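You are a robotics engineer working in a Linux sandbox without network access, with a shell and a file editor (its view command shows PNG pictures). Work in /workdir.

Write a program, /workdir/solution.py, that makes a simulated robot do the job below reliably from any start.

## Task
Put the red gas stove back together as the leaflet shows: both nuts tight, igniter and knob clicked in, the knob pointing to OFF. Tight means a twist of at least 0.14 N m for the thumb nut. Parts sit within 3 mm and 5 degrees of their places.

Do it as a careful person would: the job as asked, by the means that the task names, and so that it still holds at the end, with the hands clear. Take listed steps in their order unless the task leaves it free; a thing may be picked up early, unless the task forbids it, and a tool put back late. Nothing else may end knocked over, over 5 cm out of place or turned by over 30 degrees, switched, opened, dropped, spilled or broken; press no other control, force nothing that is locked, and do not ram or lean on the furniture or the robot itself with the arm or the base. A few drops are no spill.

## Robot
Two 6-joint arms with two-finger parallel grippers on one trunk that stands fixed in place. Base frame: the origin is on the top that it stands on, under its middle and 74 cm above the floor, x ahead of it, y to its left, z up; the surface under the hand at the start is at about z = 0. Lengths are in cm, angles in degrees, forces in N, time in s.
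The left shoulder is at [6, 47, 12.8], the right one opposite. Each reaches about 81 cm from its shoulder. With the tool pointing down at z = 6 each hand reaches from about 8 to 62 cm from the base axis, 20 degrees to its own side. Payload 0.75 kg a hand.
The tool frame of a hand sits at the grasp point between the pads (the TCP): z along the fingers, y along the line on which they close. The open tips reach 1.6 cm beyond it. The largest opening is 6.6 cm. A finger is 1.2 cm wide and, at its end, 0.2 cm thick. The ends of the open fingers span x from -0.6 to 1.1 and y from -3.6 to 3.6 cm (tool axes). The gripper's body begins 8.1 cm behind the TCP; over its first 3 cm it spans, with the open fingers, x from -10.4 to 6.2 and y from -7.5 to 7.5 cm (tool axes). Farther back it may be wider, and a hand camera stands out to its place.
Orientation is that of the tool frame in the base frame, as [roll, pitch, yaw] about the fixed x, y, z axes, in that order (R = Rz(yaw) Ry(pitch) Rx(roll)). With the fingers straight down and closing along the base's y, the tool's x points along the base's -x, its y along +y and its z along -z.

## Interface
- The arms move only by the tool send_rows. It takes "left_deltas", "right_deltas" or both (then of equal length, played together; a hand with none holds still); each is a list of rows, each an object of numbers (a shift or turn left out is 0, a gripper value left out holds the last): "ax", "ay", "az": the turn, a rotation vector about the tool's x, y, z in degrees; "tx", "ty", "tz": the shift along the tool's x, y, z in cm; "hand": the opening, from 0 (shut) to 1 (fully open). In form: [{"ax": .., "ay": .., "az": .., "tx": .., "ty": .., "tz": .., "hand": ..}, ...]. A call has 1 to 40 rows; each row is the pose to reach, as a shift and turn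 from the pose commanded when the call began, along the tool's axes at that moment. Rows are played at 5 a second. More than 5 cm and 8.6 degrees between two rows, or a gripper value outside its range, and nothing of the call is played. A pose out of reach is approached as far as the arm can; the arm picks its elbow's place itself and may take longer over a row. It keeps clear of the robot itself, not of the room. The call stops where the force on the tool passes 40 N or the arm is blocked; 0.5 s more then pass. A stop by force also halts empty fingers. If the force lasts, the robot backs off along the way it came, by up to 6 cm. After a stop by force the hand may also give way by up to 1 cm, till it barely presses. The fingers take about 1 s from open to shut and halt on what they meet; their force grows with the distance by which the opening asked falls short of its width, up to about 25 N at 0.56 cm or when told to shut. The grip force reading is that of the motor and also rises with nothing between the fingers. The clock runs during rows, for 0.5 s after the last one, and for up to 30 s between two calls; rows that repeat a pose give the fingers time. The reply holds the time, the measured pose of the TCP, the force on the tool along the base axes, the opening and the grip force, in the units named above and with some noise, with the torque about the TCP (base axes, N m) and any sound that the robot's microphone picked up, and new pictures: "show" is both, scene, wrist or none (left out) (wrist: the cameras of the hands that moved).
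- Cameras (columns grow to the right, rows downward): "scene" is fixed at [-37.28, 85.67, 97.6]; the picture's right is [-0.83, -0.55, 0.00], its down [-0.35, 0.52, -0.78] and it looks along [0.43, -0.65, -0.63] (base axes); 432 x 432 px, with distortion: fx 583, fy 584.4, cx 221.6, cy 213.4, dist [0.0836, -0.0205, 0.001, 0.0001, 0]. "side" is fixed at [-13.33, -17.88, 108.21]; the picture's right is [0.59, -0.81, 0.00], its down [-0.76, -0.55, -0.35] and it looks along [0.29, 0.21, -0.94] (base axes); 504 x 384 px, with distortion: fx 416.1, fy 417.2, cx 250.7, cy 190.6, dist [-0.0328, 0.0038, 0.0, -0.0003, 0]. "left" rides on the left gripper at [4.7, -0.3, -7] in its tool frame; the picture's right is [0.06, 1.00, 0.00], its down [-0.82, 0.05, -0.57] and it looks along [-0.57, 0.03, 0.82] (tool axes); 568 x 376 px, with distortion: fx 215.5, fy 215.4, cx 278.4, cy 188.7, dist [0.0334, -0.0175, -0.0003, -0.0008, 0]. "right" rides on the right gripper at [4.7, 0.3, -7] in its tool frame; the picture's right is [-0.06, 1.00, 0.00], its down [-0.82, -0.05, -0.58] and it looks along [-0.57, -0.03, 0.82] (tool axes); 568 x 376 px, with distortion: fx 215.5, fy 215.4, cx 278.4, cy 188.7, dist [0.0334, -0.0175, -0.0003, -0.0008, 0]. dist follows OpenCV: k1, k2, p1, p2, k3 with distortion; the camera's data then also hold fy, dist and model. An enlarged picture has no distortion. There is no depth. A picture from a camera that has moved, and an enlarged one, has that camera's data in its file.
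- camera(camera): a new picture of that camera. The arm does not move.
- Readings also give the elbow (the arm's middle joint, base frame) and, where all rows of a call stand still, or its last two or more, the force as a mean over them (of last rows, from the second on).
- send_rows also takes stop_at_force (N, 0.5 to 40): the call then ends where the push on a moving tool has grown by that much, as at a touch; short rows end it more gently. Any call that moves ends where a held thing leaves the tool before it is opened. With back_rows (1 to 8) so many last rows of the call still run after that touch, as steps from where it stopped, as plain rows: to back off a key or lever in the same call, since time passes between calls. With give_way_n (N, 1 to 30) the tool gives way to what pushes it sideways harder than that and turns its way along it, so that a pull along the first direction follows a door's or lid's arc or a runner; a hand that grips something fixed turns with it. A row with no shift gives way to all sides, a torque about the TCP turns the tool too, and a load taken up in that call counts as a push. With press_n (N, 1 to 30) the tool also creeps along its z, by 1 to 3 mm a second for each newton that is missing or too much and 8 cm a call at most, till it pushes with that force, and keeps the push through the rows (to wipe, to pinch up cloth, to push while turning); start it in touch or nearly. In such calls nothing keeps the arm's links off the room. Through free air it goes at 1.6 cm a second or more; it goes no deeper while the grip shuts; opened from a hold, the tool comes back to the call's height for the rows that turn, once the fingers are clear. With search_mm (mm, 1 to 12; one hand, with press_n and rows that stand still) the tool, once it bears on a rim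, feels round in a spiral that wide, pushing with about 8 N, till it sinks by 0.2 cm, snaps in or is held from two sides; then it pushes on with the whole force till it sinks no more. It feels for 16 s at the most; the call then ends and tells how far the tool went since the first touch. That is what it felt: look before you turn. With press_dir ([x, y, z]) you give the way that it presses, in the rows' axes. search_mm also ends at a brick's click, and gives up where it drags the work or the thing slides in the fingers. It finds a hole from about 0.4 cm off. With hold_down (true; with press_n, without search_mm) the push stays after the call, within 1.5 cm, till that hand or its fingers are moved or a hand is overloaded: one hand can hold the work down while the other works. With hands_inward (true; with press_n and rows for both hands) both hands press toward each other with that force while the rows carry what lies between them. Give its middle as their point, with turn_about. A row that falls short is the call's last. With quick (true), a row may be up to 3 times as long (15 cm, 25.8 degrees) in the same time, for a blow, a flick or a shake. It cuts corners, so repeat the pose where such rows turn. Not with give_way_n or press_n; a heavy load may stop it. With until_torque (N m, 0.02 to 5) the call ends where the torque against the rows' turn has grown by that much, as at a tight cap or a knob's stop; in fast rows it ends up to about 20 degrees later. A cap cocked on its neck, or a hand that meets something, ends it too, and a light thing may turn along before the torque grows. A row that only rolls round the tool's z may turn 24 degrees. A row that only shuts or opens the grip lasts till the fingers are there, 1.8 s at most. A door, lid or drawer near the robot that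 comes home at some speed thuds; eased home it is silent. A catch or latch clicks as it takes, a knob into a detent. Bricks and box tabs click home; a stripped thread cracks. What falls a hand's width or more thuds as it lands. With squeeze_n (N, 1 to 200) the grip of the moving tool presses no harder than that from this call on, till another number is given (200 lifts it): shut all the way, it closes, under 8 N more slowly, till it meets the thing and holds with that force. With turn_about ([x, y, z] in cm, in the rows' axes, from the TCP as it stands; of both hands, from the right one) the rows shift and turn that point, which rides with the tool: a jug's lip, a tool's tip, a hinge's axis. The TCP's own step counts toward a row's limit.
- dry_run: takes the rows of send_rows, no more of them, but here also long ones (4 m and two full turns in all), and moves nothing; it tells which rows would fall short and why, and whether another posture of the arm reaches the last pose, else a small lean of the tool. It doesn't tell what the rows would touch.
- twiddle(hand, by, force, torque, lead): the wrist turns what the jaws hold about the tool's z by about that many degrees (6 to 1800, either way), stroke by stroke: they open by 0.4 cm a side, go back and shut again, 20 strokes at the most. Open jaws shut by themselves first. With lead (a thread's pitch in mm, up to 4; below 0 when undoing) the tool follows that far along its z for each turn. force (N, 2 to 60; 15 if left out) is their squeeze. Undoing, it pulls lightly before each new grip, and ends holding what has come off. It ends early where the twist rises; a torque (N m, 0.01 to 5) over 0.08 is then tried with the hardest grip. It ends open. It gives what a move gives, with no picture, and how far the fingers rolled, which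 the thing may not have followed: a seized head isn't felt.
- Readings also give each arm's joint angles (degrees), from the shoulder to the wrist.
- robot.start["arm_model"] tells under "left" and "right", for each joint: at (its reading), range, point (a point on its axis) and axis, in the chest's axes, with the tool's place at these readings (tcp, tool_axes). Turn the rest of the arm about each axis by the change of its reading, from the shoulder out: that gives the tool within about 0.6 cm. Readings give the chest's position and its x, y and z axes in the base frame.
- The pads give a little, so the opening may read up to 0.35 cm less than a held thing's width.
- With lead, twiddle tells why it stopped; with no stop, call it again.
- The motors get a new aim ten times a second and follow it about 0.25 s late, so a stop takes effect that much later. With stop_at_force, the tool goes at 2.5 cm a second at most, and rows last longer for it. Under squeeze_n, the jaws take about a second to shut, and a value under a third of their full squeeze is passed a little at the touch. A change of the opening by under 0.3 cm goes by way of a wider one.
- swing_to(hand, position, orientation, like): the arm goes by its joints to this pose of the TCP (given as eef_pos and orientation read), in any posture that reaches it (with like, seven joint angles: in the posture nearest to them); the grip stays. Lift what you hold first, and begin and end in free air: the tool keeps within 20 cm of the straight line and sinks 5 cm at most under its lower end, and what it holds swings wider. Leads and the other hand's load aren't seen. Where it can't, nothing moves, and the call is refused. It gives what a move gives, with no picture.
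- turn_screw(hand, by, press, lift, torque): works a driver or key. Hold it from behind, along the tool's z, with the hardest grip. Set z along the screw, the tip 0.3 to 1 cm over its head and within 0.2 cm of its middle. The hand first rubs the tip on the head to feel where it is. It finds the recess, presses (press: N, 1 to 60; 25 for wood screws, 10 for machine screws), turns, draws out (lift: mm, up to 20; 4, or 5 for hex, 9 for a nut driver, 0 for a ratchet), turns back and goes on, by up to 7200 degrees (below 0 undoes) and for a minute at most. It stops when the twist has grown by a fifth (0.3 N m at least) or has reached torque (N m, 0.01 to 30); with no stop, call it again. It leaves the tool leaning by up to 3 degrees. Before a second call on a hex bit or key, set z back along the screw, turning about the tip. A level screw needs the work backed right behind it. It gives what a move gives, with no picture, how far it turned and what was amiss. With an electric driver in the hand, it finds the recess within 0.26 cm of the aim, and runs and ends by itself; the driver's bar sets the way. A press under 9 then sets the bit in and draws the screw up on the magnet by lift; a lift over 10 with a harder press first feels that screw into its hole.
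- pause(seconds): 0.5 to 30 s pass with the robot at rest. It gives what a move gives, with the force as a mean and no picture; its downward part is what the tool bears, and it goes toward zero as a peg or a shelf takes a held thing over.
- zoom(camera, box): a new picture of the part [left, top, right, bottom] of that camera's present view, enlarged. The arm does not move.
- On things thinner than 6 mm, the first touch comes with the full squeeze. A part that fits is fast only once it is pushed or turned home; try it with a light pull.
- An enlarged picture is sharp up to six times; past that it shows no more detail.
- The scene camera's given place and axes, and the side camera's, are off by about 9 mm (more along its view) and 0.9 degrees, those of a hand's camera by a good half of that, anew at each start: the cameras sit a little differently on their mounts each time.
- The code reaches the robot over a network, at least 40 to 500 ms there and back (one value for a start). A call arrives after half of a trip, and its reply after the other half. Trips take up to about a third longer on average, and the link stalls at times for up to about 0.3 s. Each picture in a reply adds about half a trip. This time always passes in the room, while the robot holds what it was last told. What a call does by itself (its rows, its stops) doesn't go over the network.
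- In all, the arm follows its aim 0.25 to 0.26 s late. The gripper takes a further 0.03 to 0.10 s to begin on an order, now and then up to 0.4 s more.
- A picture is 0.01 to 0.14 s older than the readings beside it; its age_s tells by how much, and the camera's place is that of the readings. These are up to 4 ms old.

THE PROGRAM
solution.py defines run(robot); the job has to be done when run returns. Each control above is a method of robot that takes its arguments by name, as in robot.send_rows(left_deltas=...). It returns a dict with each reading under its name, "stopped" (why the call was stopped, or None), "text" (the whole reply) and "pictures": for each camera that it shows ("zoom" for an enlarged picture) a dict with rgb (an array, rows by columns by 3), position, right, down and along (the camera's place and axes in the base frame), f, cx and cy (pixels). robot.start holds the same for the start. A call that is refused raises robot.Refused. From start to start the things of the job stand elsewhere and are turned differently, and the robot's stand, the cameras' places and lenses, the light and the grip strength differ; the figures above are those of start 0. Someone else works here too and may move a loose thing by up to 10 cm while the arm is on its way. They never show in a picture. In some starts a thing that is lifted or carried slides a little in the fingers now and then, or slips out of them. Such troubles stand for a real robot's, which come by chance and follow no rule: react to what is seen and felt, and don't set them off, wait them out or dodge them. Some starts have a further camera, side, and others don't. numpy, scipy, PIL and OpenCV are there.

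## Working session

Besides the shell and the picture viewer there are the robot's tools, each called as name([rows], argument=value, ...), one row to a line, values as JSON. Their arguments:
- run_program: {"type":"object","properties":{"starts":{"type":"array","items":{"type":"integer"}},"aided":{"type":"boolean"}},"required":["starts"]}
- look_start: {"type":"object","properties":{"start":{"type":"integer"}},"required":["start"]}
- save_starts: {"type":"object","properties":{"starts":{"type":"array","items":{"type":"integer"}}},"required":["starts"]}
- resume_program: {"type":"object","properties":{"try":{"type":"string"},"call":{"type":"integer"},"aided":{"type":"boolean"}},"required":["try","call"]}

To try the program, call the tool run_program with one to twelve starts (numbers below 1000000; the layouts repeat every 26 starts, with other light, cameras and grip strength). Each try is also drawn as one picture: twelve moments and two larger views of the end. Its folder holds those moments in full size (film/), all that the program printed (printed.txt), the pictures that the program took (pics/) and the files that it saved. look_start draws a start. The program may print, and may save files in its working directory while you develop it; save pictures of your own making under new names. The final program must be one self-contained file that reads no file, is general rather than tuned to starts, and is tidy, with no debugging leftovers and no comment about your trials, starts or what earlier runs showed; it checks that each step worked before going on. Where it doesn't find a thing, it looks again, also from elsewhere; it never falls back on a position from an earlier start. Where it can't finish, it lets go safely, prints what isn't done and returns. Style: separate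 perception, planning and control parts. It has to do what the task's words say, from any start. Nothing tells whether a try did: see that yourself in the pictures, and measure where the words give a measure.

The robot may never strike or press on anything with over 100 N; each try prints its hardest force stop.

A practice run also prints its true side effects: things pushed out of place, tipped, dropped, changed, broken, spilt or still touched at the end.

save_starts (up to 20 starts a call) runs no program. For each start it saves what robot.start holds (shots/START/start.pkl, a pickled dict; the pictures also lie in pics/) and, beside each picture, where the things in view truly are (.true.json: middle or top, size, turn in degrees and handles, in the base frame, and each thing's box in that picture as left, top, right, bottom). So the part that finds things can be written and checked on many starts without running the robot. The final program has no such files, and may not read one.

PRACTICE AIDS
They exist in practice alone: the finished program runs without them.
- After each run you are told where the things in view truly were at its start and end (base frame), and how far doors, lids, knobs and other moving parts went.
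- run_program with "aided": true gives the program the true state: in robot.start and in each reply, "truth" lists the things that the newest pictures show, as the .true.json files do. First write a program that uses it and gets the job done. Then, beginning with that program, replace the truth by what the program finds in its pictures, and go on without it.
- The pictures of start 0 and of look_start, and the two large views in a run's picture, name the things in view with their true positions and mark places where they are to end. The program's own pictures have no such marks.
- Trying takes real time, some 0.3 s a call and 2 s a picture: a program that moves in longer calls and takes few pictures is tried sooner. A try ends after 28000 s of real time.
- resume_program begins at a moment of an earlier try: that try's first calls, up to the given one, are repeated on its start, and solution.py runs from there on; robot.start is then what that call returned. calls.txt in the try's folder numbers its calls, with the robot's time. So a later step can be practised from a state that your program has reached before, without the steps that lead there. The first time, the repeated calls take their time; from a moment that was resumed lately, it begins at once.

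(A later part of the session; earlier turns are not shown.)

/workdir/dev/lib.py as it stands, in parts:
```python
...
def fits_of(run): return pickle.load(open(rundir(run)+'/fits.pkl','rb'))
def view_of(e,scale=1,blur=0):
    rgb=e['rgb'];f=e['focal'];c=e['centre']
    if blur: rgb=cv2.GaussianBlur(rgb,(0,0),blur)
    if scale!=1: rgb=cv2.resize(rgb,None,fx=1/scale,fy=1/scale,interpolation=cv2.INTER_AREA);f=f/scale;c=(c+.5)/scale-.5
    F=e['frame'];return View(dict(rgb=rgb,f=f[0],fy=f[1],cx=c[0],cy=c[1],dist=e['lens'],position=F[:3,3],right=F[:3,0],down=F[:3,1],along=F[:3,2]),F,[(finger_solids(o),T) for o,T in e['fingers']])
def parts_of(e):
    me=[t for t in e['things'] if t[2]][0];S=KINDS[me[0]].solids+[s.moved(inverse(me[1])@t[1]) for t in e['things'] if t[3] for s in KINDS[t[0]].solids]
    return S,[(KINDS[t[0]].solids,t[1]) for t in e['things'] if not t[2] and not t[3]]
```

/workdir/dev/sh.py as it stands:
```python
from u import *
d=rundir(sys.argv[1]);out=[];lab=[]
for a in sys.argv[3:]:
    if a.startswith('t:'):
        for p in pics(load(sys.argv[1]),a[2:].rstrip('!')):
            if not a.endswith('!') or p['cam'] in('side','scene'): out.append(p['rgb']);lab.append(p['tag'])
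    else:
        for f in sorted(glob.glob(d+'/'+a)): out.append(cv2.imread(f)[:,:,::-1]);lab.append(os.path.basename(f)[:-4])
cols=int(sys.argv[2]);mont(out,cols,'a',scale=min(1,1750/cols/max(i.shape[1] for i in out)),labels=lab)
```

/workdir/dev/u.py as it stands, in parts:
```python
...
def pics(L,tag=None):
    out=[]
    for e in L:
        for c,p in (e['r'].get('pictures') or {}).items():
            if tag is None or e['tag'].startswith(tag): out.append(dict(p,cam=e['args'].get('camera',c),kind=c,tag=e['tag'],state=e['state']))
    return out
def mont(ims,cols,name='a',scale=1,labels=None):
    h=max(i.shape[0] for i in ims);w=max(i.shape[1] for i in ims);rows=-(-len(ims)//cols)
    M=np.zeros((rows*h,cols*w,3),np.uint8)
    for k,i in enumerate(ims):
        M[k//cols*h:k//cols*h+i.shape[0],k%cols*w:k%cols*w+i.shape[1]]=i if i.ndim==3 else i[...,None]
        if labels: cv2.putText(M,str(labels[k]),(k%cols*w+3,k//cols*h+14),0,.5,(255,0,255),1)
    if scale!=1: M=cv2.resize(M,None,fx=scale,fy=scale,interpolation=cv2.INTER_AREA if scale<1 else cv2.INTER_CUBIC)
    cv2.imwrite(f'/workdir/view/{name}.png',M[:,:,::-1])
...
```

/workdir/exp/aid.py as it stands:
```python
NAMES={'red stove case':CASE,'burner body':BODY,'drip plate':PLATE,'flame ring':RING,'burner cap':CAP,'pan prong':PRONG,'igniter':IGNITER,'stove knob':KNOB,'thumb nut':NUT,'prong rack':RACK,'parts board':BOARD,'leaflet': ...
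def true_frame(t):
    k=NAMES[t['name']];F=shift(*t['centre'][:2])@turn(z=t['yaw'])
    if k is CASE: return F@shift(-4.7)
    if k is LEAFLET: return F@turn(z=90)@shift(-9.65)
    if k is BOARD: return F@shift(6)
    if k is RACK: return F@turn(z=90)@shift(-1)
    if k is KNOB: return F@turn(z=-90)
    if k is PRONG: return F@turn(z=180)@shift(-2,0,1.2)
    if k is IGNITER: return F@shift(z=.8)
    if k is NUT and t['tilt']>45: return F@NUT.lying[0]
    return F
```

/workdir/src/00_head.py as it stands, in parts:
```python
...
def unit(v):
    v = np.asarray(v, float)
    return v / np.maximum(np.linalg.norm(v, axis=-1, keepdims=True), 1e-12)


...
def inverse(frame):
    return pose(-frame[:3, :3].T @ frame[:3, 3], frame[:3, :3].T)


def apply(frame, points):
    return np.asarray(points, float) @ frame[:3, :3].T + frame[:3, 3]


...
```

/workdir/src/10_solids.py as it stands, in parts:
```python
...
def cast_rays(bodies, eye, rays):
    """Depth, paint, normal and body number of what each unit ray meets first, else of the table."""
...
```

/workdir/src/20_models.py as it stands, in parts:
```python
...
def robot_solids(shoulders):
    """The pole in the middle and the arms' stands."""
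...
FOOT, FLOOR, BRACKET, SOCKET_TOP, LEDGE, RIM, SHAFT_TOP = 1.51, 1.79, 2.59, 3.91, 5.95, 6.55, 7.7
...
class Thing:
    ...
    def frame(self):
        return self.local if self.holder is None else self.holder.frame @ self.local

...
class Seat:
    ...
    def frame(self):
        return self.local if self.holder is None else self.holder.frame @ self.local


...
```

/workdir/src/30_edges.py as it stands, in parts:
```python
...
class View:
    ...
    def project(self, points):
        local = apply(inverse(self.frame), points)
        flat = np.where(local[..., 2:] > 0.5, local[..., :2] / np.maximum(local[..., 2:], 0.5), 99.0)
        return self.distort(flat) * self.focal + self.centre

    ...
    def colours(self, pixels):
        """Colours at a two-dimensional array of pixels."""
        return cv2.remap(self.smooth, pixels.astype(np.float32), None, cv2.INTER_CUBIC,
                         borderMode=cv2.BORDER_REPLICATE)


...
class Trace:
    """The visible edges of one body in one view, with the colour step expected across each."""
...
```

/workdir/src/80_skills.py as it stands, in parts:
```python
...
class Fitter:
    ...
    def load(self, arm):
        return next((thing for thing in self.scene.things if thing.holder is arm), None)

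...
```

```bash
cd /workdir; grep -E "stroke|twiddle|on stud" runs/014_start8/dev.txt | cut -c1-170 | awk 'NR<=16 || NR%3==0'; echo; awk '$1>255' runs/014_start8/dev.txt | grep -vE "held|settle|File|\^" | cut -c1-130 | tail -62
```

```text
  86   252 on stud [-0.09 0.03 0.05|-0.2 -0.7 125.1]
  88   260 stroke 0  0.02/0.2 w 1.96 [0.04 0.02 0.02|-0.7 -0.0 55.3] [(4.2, -73.0)] []
  95   274 stroke 3  0.01/-0.0 0.04/0.3 0.02/0.4 w 2.0 [0.00 0.04 -0.04|-0.8 -0.0 55.5] [(4.2, 77.0)] []
 103   289 stroke 6  0.02/0.8 0.03/0.6 0.00/0.3 w 2.05 [-0.00 0.03 -0.09|-0.1 -0.3 55.2] [(4.1, -133.0)] []
 110   303 stroke 9  0.06/0.5 0.07/0.6 0.04/0.3 w 2.11 [0.03 0.13 -0.22|0.7 -1.1 55.2] [(4.1, 20.0)] []
 118   318 stroke 12  0.02/0.3 0.05/0.4 0.05/0.4 w 2.05 [-0.05 0.08 -0.22|-0.9 -0.2 55.1] [(4.0, 173.0)] []
 125   332 stroke 15  0.06/0.2 0.01/0.4 0.03/0.6 w 2.0 [-0.04 0.11 -0.24|-0.5 -0.2 55.3] [(4.0, -33.0)] []
 133   348 stroke 18  0.06/0.3 0.07/0.5 0.05/0.2 w 2.05 [-0.06 0.12 -0.32|-0.8 -0.5 54.7] [(3.9, 118.0)] []
 141   365 stroke 21  0.05/0.3 0.03/0.3 0.04/0.4 w 2.1 [-0.06 0.10 -0.40|-1.2 -0.4 54.8] [(3.8, -91.0)] []
 148   378 stroke 24  0.03/0.5 0.07/0.5 0.03/0.5 w 2.06 [-0.10 0.05 -0.40|-1.6 1.4 54.9] [(3.8, 64.0)] []
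 155   392 stroke 27  0.07/0.4 0.07/0.3 0.02/0.4 w 2.03 [-0.21 0.09 -0.49|-1.5 2.1 54.8] [(3.7, -141.0)] []
 159   418 stroke 28  0.39/1.5 w 2.04 [-0.23 0.15 -0.51|-1.2 0.9 55.6] [(3.7, 153.0)] []
 162   424 stroke 29  0.37/1.5 w 2.06 [-0.25 0.17 -0.55|-1.5 1.4 55.6] [(3.7, 152.0)] []
 165   430 stroke 30  0.41/1.8 w 2.04 [-0.29 0.19 -0.54|-0.7 0.2 55.9] [(3.7, 151.0)] []
 168   442 twiddle None fingers rolled: 30.0 | strokes: 1
 202   536 on stud [-0.04 0.03 0.05|-0.6 -0.7 125.1]
 207   547 stroke 1  0.05/0.4 w 2.02 [0.01 0.03 -0.02|-0.1 0.0 55.5] [(3.7, 150.0), (4.2, -72.0)] []
 216   566 stroke 4  0.05/0.2 w 2.0 [0.01 0.04 -0.06|-0.3 0.1 55.4] [(3.7, 150.0), (4.1, 77.0)] []
 226   586 stroke 7  0.06/0.3 w 2.04 [0.04 0.08 -0.11|-0.3 -0.0 55.3] [(3.7, 150.0), (4.1, -138.0)] []
 236   606 stroke 10  0.03/0.3 w 2.02 [0.06 0.13 -0.17|-0.2 -0.0 55.2] [(3.7, 150.0), (4.0, 6.0)] []
 245   624 stroke 13  0.05/0.4 w 2.03 [0.01 0.10 -0.34|0.1 -0.4 55.3] [(3.7, 150.0), (4.0, 151.0)] []
 255   644 stroke 16  0.08/0.1 w 2.06 [-0.14 -0.04 -0.31|0.1 0.2 54.8] [(3.7, 151.0), (3.9, -60.0)] []
 264   663 stroke 19  0.02/0.4 w 2.08 [-0.09 -0.01 -0.36|0.1 0.4 55.2] [(3.7, 151.0), (3.8, 91.0)] []
 274   683 stroke 22  0.05/0.4 w 2.03 [-0.12 -0.13 -1.27|-1.5 0.2 54.7] [(3.7, 150.0), (3.8, -115.0)] []
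 284   718 stroke 25  0.04/0.2 w 2.0 [-0.14 -0.24 -1.00|-1.1 -0.9 54.3] [(3.7, 150.0), (3.7, 38.0)] []
 292   741 twiddle None fingers rolled: 30.0 | strokes: 1

 332   821   release True [-0.03 -0.07 -0.04|0.0 -0.0 30.1] []
 332   821 take cap left lean 0 cost 1.0 to ring
 333   833   fit 116 cap 0.80/92 [0.20 0.11 0.09|0.0 0.0 0.0] z 0.09
 338   840   fit 117 cap 0.76/246 [0.04 -0.03 0.04|0.8 0.3 0.0] z 0.13
 340   844   take True width 5.41
 340   844 put cap left
 341   849   fit 118 stove 0.89/719 [-0.01 -0.02 0.03|0.1 0.0 -0.1] z 0.09
 342   849   fit 119 cap 0.65/241 [0.01 0.04 0.13|0.8 0.7 0.0] z 10.88
 343   852   fit 120 stove 0.86/811 [-0.01 0.02 0.02|0.1 -0.0 0.0] z 0.10
 344   852   fit 121 cap 0.63/237 [0.01 -0.01 -0.03|-0.1 -0.2 0.0] z 9.12
 348   860   land [-0.01 0.04 -0.19]
 348   860   sink [-0.01 0.04 -0.03][-0.9, 0.7, -2.1]
 348   860   put height -0.03 []
 350   863   fit 122 stove 0.80/893 [-0.00 0.00 -0.01|0.1 0.0 -0.0] z 0.09
 350   863   fit 123 cap 0.42/81 [-0.08 0.08 -0.19|0.0 0.0 0.0] z 7.95
 351   863   fit 124 cap 0.80/164 [0.05 -0.03 -0.05|0.4 1.5 0.0] z 7.90
 351   863   release True [-0.11 -0.03 -0.19|-0.0 0.0 -0.1] []
 351   863 take prong right lean 32 cost 6.4 to plate
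 353   873   fit 125 rack 0.62/369 [-0.61 -0.28 0.21|0.2 -0.1 -0.6] z 0.21
 353   873   fit 126 prong 0.69/108 [-0.03 -0.03 -0.04|-0.1 0.0 -0.1] z 1.16
 355   877   fit 127 prong 0.62/159 [0.02 -0.02 -0.01|-0.2 0.0 0.0] z 1.14
 357   882   take True width 0.19
 357   882 put prong right
 359   895   fit 128 stove 0.81/162 [-0.11 -0.02 -0.01|0.0 0.1 0.2] z 0.07
 359   895   fit 129 plate 0.92/37 [-0.00 -0.01 0.00|0.0 0.0 -0.0] z 6.01
 359   895   fit 130 prong 0.72/120 [-0.00 0.06 -0.02|0.7 0.1 0.0] z 10.67
 360   898   fit 131 stove 0.91/175 [-0.00 0.02 -0.06|-0.1 0.2 -0.2] z 0.01
 360   898   fit 132 plate 0.83/42 [-0.01 -0.03 0.00|0.0 -0.0 0.1] z 6.02
 360   898   fit 133 prong 0.74/141 [0.06 0.10 -0.01|1.4 -0.6 -0.5] z 7.64
 366   908   land [-0.02 0.02 0.19]
 370   916   sink [-0.10 0.15 0.54][0.6, 2.2, 0.3]
 371   917   press 5 z 6.29 
 371   917   put height 0.06 []
 373   922   fit 134 stove 0.61/359 [0.01 -0.03 0.16|-0.1 -0.9 0.2] z 0.17
 373   922   fit 135 prong 0.68/56 [-0.05 0.00 -0.01|0.1 0.1 1.3] z 6.35
 374   922   fit 136 prong 0.97/30 [-0.11 0.11 0.01|1.7 1.7 -0.2] z 6.36
 374   922   release True [0.04 0.01 -0.01|-0.0 0.0 1.2] []
 374   922 take prong right lean 0 cost 0.4 to plate
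 376   942   fit 137 rack 0.68/465 [-0.03 -0.07 -0.02|0.2 -0.1 0.2] z 0.19
 376   942   fit 138 prong 0.69/105 [-0.01 -0.02 -0.04|-0.1 0.0 -0.3] z 1.16
 378   947   fit 139 prong 0.65/234 [0.02 -0.04 -0.06|-0.8 0.1 0.0] z 1.10
 380   951   take True width 0.18
 380   951 put prong right
 381   956   fit 140 stove 0.63/429 [0.11 -0.10 -0.03|-0.8 0.1 -0.2] z 0.15
 381   956   fit 141 plate 0.71/52 [-0.14 0.07 0.00|0.0 -0.0 0.6] z 6.02
 382   956   fit 142 prong 0.48/168 [0.05 0.06 0.02|0.5 -0.6 -0.2] z 10.73
 382   956   fit 143 prong 0.74/212 [0.22 -0.15 0.07|-2.5 -2.7 -0.4] z 10.78
 383   966   fit 144 stove 0.74/140 [0.17 0.17 -0.20|0.4 -0.1 0.6] z -0.05
 383   966   fit 145 plate 0.74/31 [0.01 -0.01 0.01|0.0 -0.0 -0.3] z 6.00
 384   966   fit 146 prong 0.63/223 [0.01 0.01 -0.04|-0.1 0.2 -0.0] z 8.00
 391   984   land [0.07 0.11 0.43]
 393   987   sink [0.21 0.35 1.34][0.2, 0.1, 5.0]
 394   989   press 5 z 7.43 
 396   992   fit 147 stove 0.41/63 [0.36 -0.07 0.03|-0.1 0.0 1.8] z -0.02
 396   992 Traceback (most recent call last):
    for k,t in enumerate(S.all(PRONG)): fit_in(t,slots[k],slots[k+1:])
    a,h=F.bring(t,seat,spare);ok=F.release(a,t,seat);print(short(t),'%.2f'%h,ok,end='; ');return a
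    height = self.put(move.arm, thing, move.seat)
    r=old(s,*a,**k)
    self.sight_seat(arm, thing, seat)
    raise Trouble('the stove is not where it was')
<run_path>.Trouble: the stove is not where it was
```

```bash
cd /workdir; grep -vE "File|\^|rivals|spot" runs/014_start0/dev.txt | tail -32 | cut -c1-150 | head -24; echo;  grep -vE "File|\^|rivals|spot| fit |held" runs/014_start1/dev.txt | tail -30 | cut -c1-170 | head -24
```

```text
 139   514   fit 43 nut 0.47/463 [0.06 0.11 -0.07|18.9 -14.6 -0.6] z 3.26
 139   514   held nut True [0.27 0.01 0.14|-0.6 -23.9 0.8]
 139   514 stroke 24  0.01/0.3 0.05/0.4 0.05/0.3 w 2.01 [-0.41 -0.29 -0.25|-25.5 -16.4 -123.5] [(3.7, -93.0)] []
 144   542   fit 44 nut 0.51/516 [-0.05 -0.06 0.08|0.3 -1.0 -0.3] z 3.30
 144   542   held nut True [0.09 0.01 -0.08|0.6 -0.9 0.3]
 144   542 stroke 26  0.02/0.4 0.11/0.5 w 2.04 [-0.47 -0.15 -0.20|-27.0 -16.1 -123.4] [(3.7, 123.0)] []
 147   550   fit 45 nut 0.36/552 [-0.00 -0.02 0.07|-2.3 0.4 -0.4] z 3.32
 147   550   fit 46 nut 0.49/502 [0.07 0.10 -0.00|0.3 -0.1 0.0] z 3.24
 147   550   held nut True [-0.12 -0.00 0.01|-0.1 -0.3 -0.0]
 147   550 stroke 27  0.23/1.2 w 2.06 [-0.46 -0.22 -0.26|-26.8 -16.4 -122.7] [(3.7, 99.0)] []
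 150   573   fit 47 nut 0.49/503 [0.00 -0.01 -0.09|-0.4 0.3 0.0] z 3.34
 150   573   fit 48 nut 0.50/488 [0.03 0.03 -0.19|-0.5 0.5 0.1] z 3.24
 150   573   held nut True [-0.00 -0.01 0.08|-0.0 0.5 -0.0]
 150   573 stroke 28  0.25/1.2 w 2.08 [-0.48 -0.23 -0.17|-26.3 -16.1 -122.7] [(3.7, 99.0)] []
 152   600 twiddle None fingers rolled: 30.0 | strokes: 1
 155   605   fit 49 stove 0.67/623 [0.27 0.03 -0.04|-0.0 -0.1 -0.7] z 0.12
 155   605   fit 50 nut 0.89/62 [0.04 0.01 0.03|-0.0 0.0 -0.0] z 2.88
 156   605   fit 51 nut 0.77/358 [-0.07 0.01 -0.10|-1.5 0.2 -0.0] z 2.78
 156   605   release True [-0.04 -0.01 0.03|0.0 -0.0 -0.0] []
 156   605 take nut right lean 0 cost 0.4 to stove
 157   618   fit 52 nut 0.00/62 [0.00 -0.00 0.00|0.0 0.0 -0.0] z 0.00
 157   618 look_round nut
 161   641 Traceback (most recent call last):
    a,h=F.bring(nut,seat);F.sight_seat(a,nut,seat);log('on stud',v2s(to_vector(inverse(seat.frame)@nut.frame)));tight=0;txt=''

  42   151 put body right
  46   166   settle [0.03 0.00 0.03]
  48   173   land [-0.00 -0.06 -0.12]
  51   177   sink [0.08 -0.04 0.06][3.9, 4.3, 6.5]
  51   177   put height 0.06 []
  54   181   release True [-0.01 -0.09 0.03|0.0 0.0 -0.5] []
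  54   181 take nut right lean 0 cost 0.6 to stove
  59   193   settle [-0.05 0.02 0.07]
  62   197   take True width 2.09
  62   197 put nut right
  66   207   settle [0.06 0.05 -0.12]
  67   215   land [0.02 -0.02 -0.01]
  67   215   sink [0.02 -0.02 -0.01][1.6, 1.7, -0.1]
  67   215   put height -0.01 []
  69   215 on stud [0.03 -0.04 0.03|0.1 0.5 -54.5]
  71   223 stroke 0  0.01/0.3 w 2.09 [-0.00 -0.09 -0.00|1.2 0.3 -124.3] [(4.2, 45.0)] []
  78   237 stroke 3  0.03/0.5 0.00/0.2 0.03/0.5 w 2.08 [-0.02 -0.10 -0.07|0.6 0.4 -124.1] [(4.2, -164.0)] []
  86   251 stroke 6  0.04/0.1 0.01/0.2 -0.02/0.4 w 2.04 [-0.02 -0.22 -0.19|-0.1 -0.7 -124.3] [(4.1, -11.0)] []
  94   266 stroke 9  0.08/0.6 0.03/0.2 0.02/0.3 w 1.98 [0.08 -0.22 -0.14|0.8 0.0 -124.2] [(4.0, 143.0)] []
 101   280 stroke 12  0.04/0.4 0.05/0.3 -0.02/0.2 w 2.03 [0.04 -0.26 -0.24|0.2 -0.2 -124.3] [(4.0, -69.0)] []
 105   288 stroke 13  0.10/0.5 w 2.06 [0.14 -0.24 -0.24|5.6 3.4 -124.1] [(4.0, -139.0)] []
 108   294 stroke 14  0.10/0.6 w 2.07 [0.13 -0.30 -0.27|1.7 0.7 -124.1] [(4.0, 152.0)] []
 111   301 stroke 15  0.09/0.4 w 2.06 [0.12 -0.32 -0.29|0.7 0.1 -124.2] [(3.9, 83.0)] []
 114   312 twiddle None fingers rolled: 30.0 | strokes: 1
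```

```bash
cd /workdir; grep -E "rivals nut|rivals knob|stove \[" runs/014_start[018]/dev.txt | cut -c1-200; cd dev; python3 sh.py 014_start8 3 'fit_12[578]*' 'fit_13[0139]*' 'fit_14[03467]*'
```

```text
runs/014_start0/dev.txt:  20    79   rivals knob 16 0.42(20,-21,-71) 0.27(20,-21,108) 0.24(20,-21,-112) 0.20(20,-21,65)
runs/014_start0/dev.txt:  20    79   rivals nut 16 0.50(24,-38,0) 0.32(23,-39,61) 0.32(6,-19,-0) 0.32(23,-38,178)
runs/014_start0/dev.txt:  20    79   rivals nut 16 0.47(24,-38,-0) 0.32(6,-19,-0) 0.30(7,-20,118) 0.29(7,-19,-2)
runs/014_start0/dev.txt:  20    79 stove [-0.98 -0.12 -0.01|0.0 -0.0 0.6] leaflet 0.5/0 plate 0.3/0 rack 0.2/0 board 0.2/1 body 0.2/1 ring 0.5/-0 cap 0.2/0 knob 0.2/0 nut 0.0/-0 nut 0.2/0
runs/014_start0/dev.txt: 158   621   rivals nut 1 0.10(24,-33,25) 0.06(34,-38,-0) 0.04(24,-33,-0) 0.01(32,-38,-149)
runs/014_start0/dev.txt: 159   627   rivals nut 2 0.12(33,-38,34) 0.08(25,-34,60) 0.07(28,-33,-0) 0.06(34,-38,-0)
runs/014_start0/dev.txt: 160   635   rivals nut 3 0.12(33,-38,24) 0.10(28,-32,-0) 0.10(25,-33,-116) 0.09(34,-37,-0)
runs/014_start0/dev.txt: 161   641   rivals nut 4 0.12(33,-38,24) 0.10(28,-32,-0) 0.10(25,-33,-116) 0.09(34,-37,-0)
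runs/014_start1/dev.txt:  20    73   rivals knob 16 0.51(20,-56,116) 0.31(20,-56,-85) 0.29(20,-56,-149) 0.29(20,-56,21)
runs/014_start1/dev.txt:  20    73   rivals nut 16 0.41(50,-21,0) 0.40(51,-36,152) 0.37(52,-36,-0) 0.36(51,-37,35)
runs/014_start1/dev.txt:  20    73   rivals nut 16 0.45(52,-37,86) 0.44(52,-35,86) 0.40(51,-36,152) 0.37(52,-36,-0)
runs/014_start1/dev.txt:  20    73 stove [0.37 -0.39 -0.01|-0.0 -0.0 0.6] leaflet 0.5/0 plate 0.2/-0 rack 0.2/0 board 0.2/-0 body 0.1/1 ring 0.3/0 cap 0.1/0 knob 0.1/-0 nut 0.1/-0 nut 0.8/0
runs/014_start8/dev.txt:  20    73   rivals knob 16 0.26(14,-21,120) 0.21(14,-21,-57) 0.18(14,-21,82) 0.11(14,-21,-3)
runs/014_start8/dev.txt:  20    73   rivals nut 16 0.65(48,-6,0) 0.49(20,-43,0) 0.41(20,-44,-94) 0.39(21,-44,-30)
runs/014_start8/dev.txt:  20    73   rivals nut 16 0.49(20,-43,0) 0.41(20,-44,-94) 0.39(21,-44,-30) 0.37(20,-42,-87)
runs/014_start8/dev.txt:  20    73 stove [-0.06 0.04 0.01|-0.0 -0.0 -0.3] leaflet 0.4/1 plate 0.2/-0 rack 1.0/-1 board 0.1/0 body 0.1/0 ring 0.1/0 cap 0.3/0 knob 0.1/1 nut 0.1/-0 nut 0.2/-0
```

View /workdir/view/a.png

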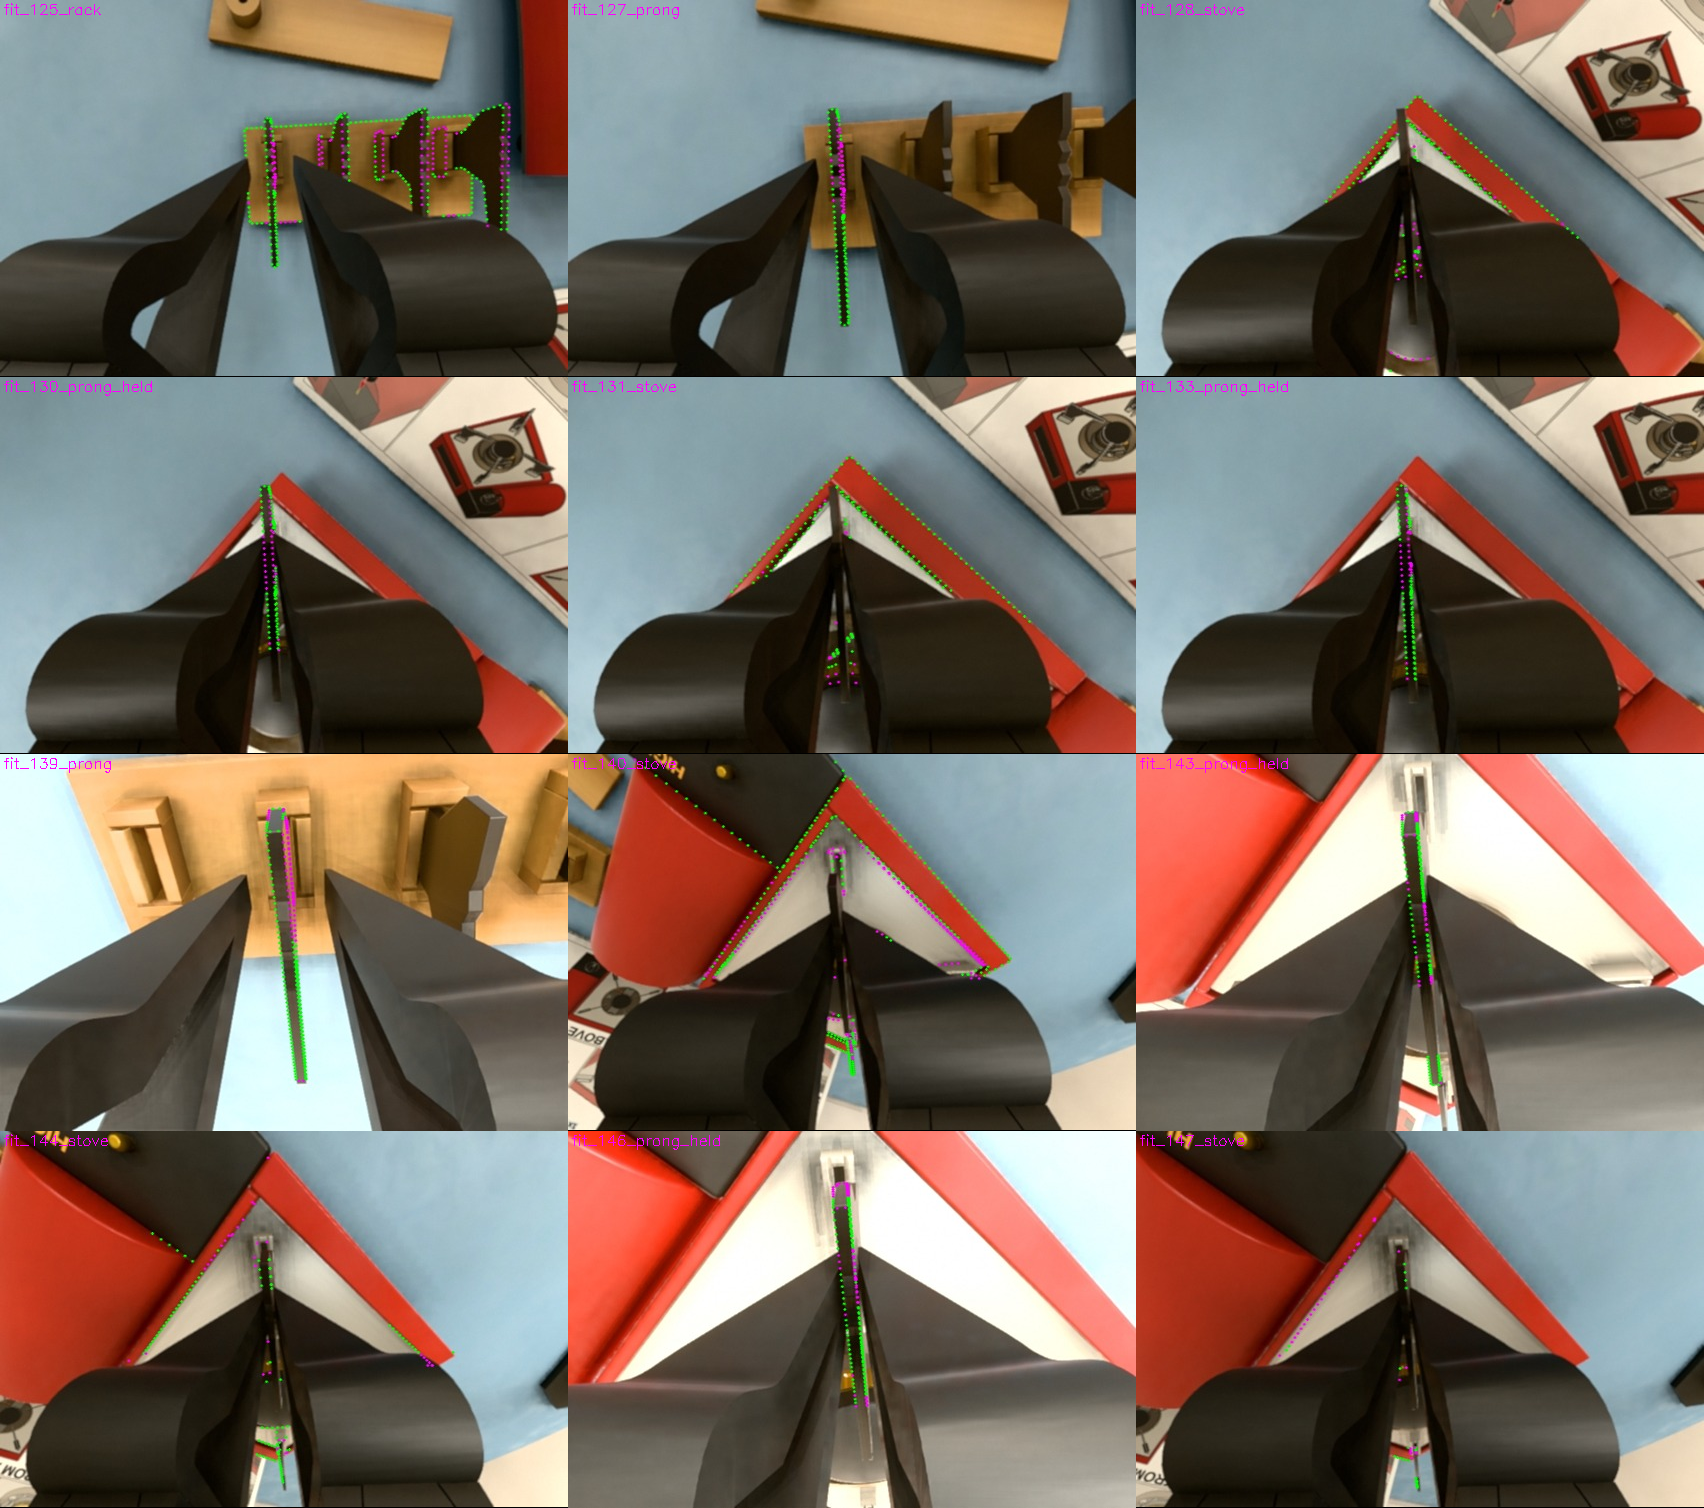

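```bash
cd /workdir/dev; cat > t1.py <<'E'
from lib import *
E={e['n']:e for e in fits_of('014_start8')}
e=E[144];S,O=parts_of(e);v=view_of(e);eye=v.frame[:3,3]
pts=apply(e['fit'],[(x,-11.3,RIM) for x in np.linspace(-5,10,6)])
d,p,n,o=cast_rays([(S,e['fit']),*v.fingers,*O],eye,unit(pts-eye));print(eye,d-np.linalg.norm(pts-eye,axis=1),p,o,[(t[0],t[1][:3,3].round(1)) for t in e['things'] if not t[2] and not t[3]])
# side profile of the prongs
ims=[]
for n in(137,125):
    e=E[n];v=view_of(e)
    for t in [t for t in e['things'] if t[0]=='pan prong' and t[3]][:1]:
        F=e['fit']@inverse([x for x in e['things'] if x[2]][0][1])@t[1]
        X,Z=np.meshgrid(np.arange(-3,7,1/70),np.arange(5,-.5,-1/70));side=np.sign(apply(inverse(F),v.frame[:3,3])[1])
        ims.append(np.clip(v.colours(v.project(apply(F,np.dstack([X,0*X+side*.15,Z]))))*1.5,0,255).astype(np.uint8))
ims+=[p['rgb'] for p in pics(load(7),'w_prong')][:4]
mont(ims,2)
E
OMP_NUM_THREADS=1 python3 t1.py
```

```text
[22.764 -4.636 18.971] [11.681 10.337  9.17   8.243  7.633  7.407] [0 0 0 0 0 0] [-1 -1 -1 -1 -1 -1] [('leaflet', array([53.6,  0.1,  0. ])), ('prong rack', array([ 42. , -25.4,   0.2])), ('pan prong', array([26. , -1.8,  8. ])), ('pan prong', array([ 42.1, -23.4,   1.4])), ('pan prong', array([ 42.3, -19.4,   1.4])), ('parts board', array([ 30.9, -32.3,   0. ])), ('stove knob', array([ 13.7, -20.9,   0. ]))]
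```

View /workdir/view/a.png

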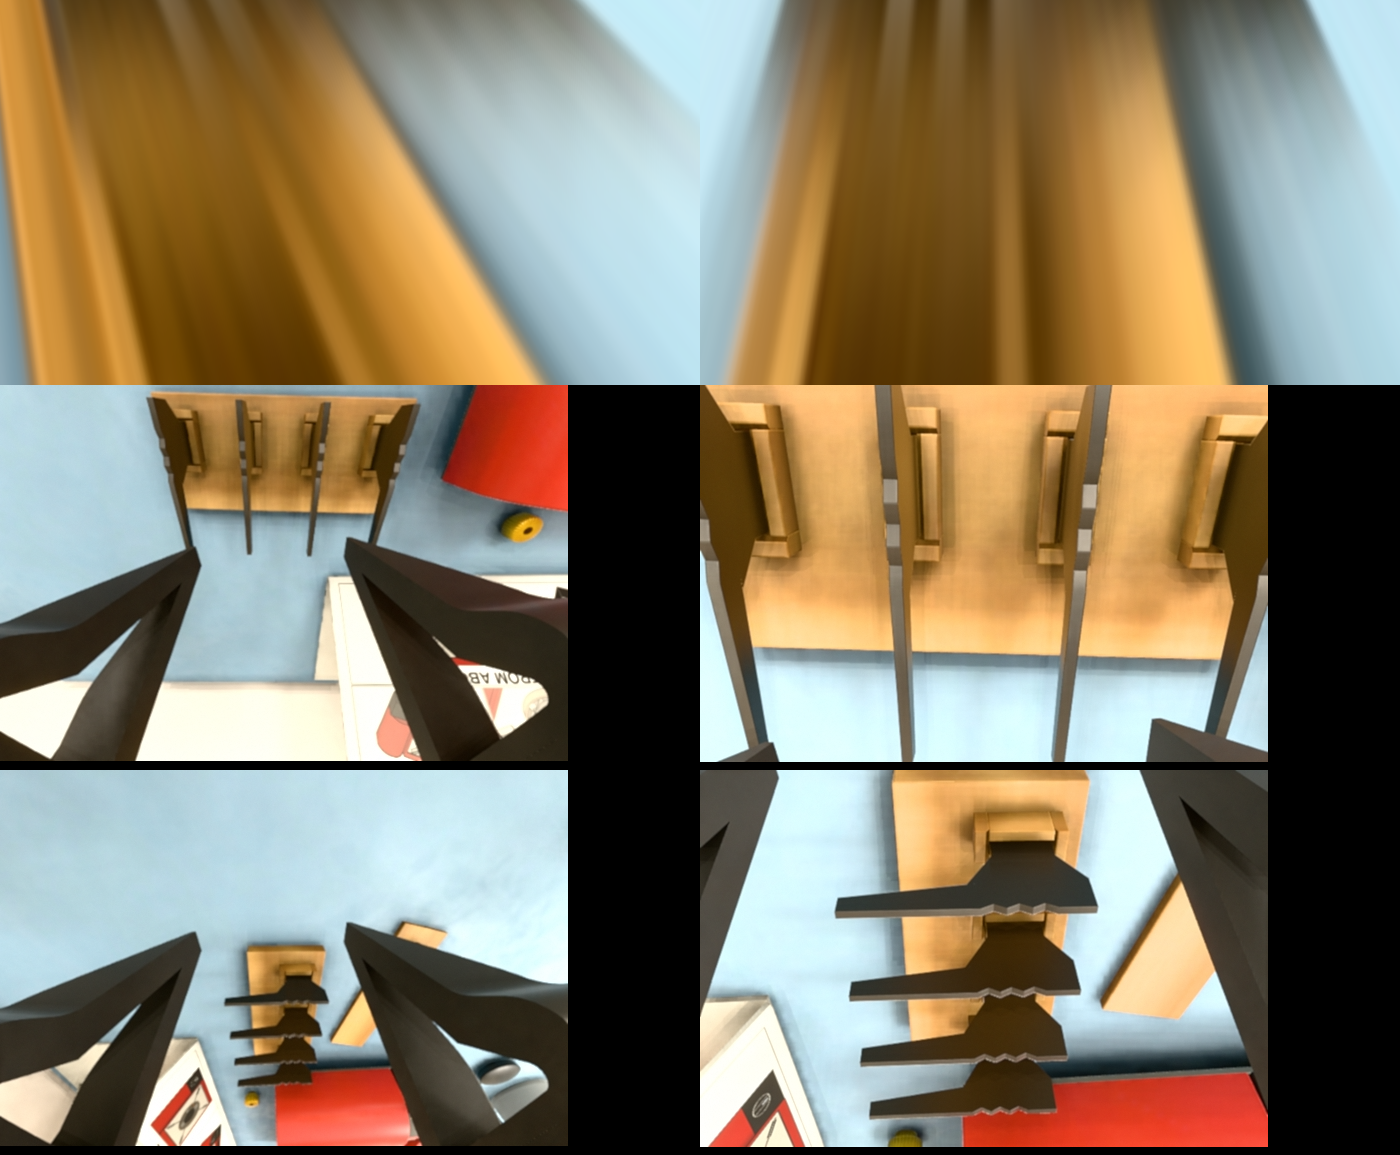

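```bash
cd /workdir/dev; cat > t1.py <<'E'
from lib import *
E={e['n']:e for e in fits_of('014_start8')}
e=E[144];S,O=parts_of(e);v=view_of(e);eye=v.frame[:3,3]
for O2 in(O,O+[(robot_solids([(6,47,0),(6,-47,0)]),np.eye(4))]):
    print(len(Trace(v,S,e['fit'],O2).points),len(Trace(v,S,e['start'],O2).points))
t=Trace(v,S,e['fit'],O);print(t.step)
pts=apply(e['fit'],[(x,-11.0,RIM) for x in np.linspace(-5,10,6)])
print(cast_rays([(S,e['fit'])],eye,unit(pts-eye)))
s=S[7];print(s.corners,s.planes,s.bore,s.radius,s.centre)
E
OMP_NUM_THREADS=1 python3 t1.py
```

```text
139 375
139 375
0.4776854602471589
(array([19.371, 17.218, 15.34 , 13.849, 12.88 , 12.554]), array([1, 1, 1, 1, 1, 1]), array([[-0.002, -0.007,  0.997],
       [-0.002, -0.007,  0.997],
       [-0.002, -0.007,  0.997],
       [-0.002, -0.007,  0.997],
       [-0.002, -0.007,  0.997],
       [-0.002, -0.007,  0.997]]), array([0, 0, 0, 0, 0, 0]))
[[-10.12  -9.45   1.51]
 [-10.12  -9.45   6.55]
 [-10.12 -11.3    1.51]
 [-10.12 -11.3    6.55]
 [ 10.12  -9.45   1.51]
 [ 10.12  -9.45   6.55]
 [ 10.12 -11.3    1.51]
 [ 10.12 -11.3    6.55]] [[ -1.     0.    -0.   -10.12]
 [ -0.    -1.     0.   -11.3 ]
 [  0.     0.    -1.     1.51]
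 [  0.     0.     1.    -6.55]
 [ -0.     1.    -0.     9.45]
 [  1.     0.     0.   -10.12]] 0.0 10.469977316116783 [ -0.    -10.375   4.03 ]
```

```bash
cd /workdir/dev; grep -n "prong" m_parts.py | cut -c1-420; python3 - <<'E'
from lib import *
x=pickle.load(open('part_prong.pkl','rb'));print(type(x),[type(a) for a in x] if not isinstance(x,dict) else x.keys())
E
python3 sh.py 014_start8 3 'fit_*ring*' 'fit_*cap*' 'fit_*plate*'; ls ../runs/014_start8/fit_*{ring,cap,plate}* | wc -l
```

```text
35:def prong(D,i=0):
49: prong=(prong,dict(bx=0,bt=1.,hx=1.6,hy=.6,hz=2.4,th=.15,tw=1.1,z0=2.7,x1=1.7,z1=4.3,H=5.5,x3=2.2,x2=2.2,z2=4.,x4=5.8,z4=5.1),shift(41.9,-25.45)@turn(z=-3),['H']))
55:    if n=='prong': P+=[rd(3,'009_zoom')]
<class 'tuple'> [<class 'dict'>, <class 'list'>]
22
```

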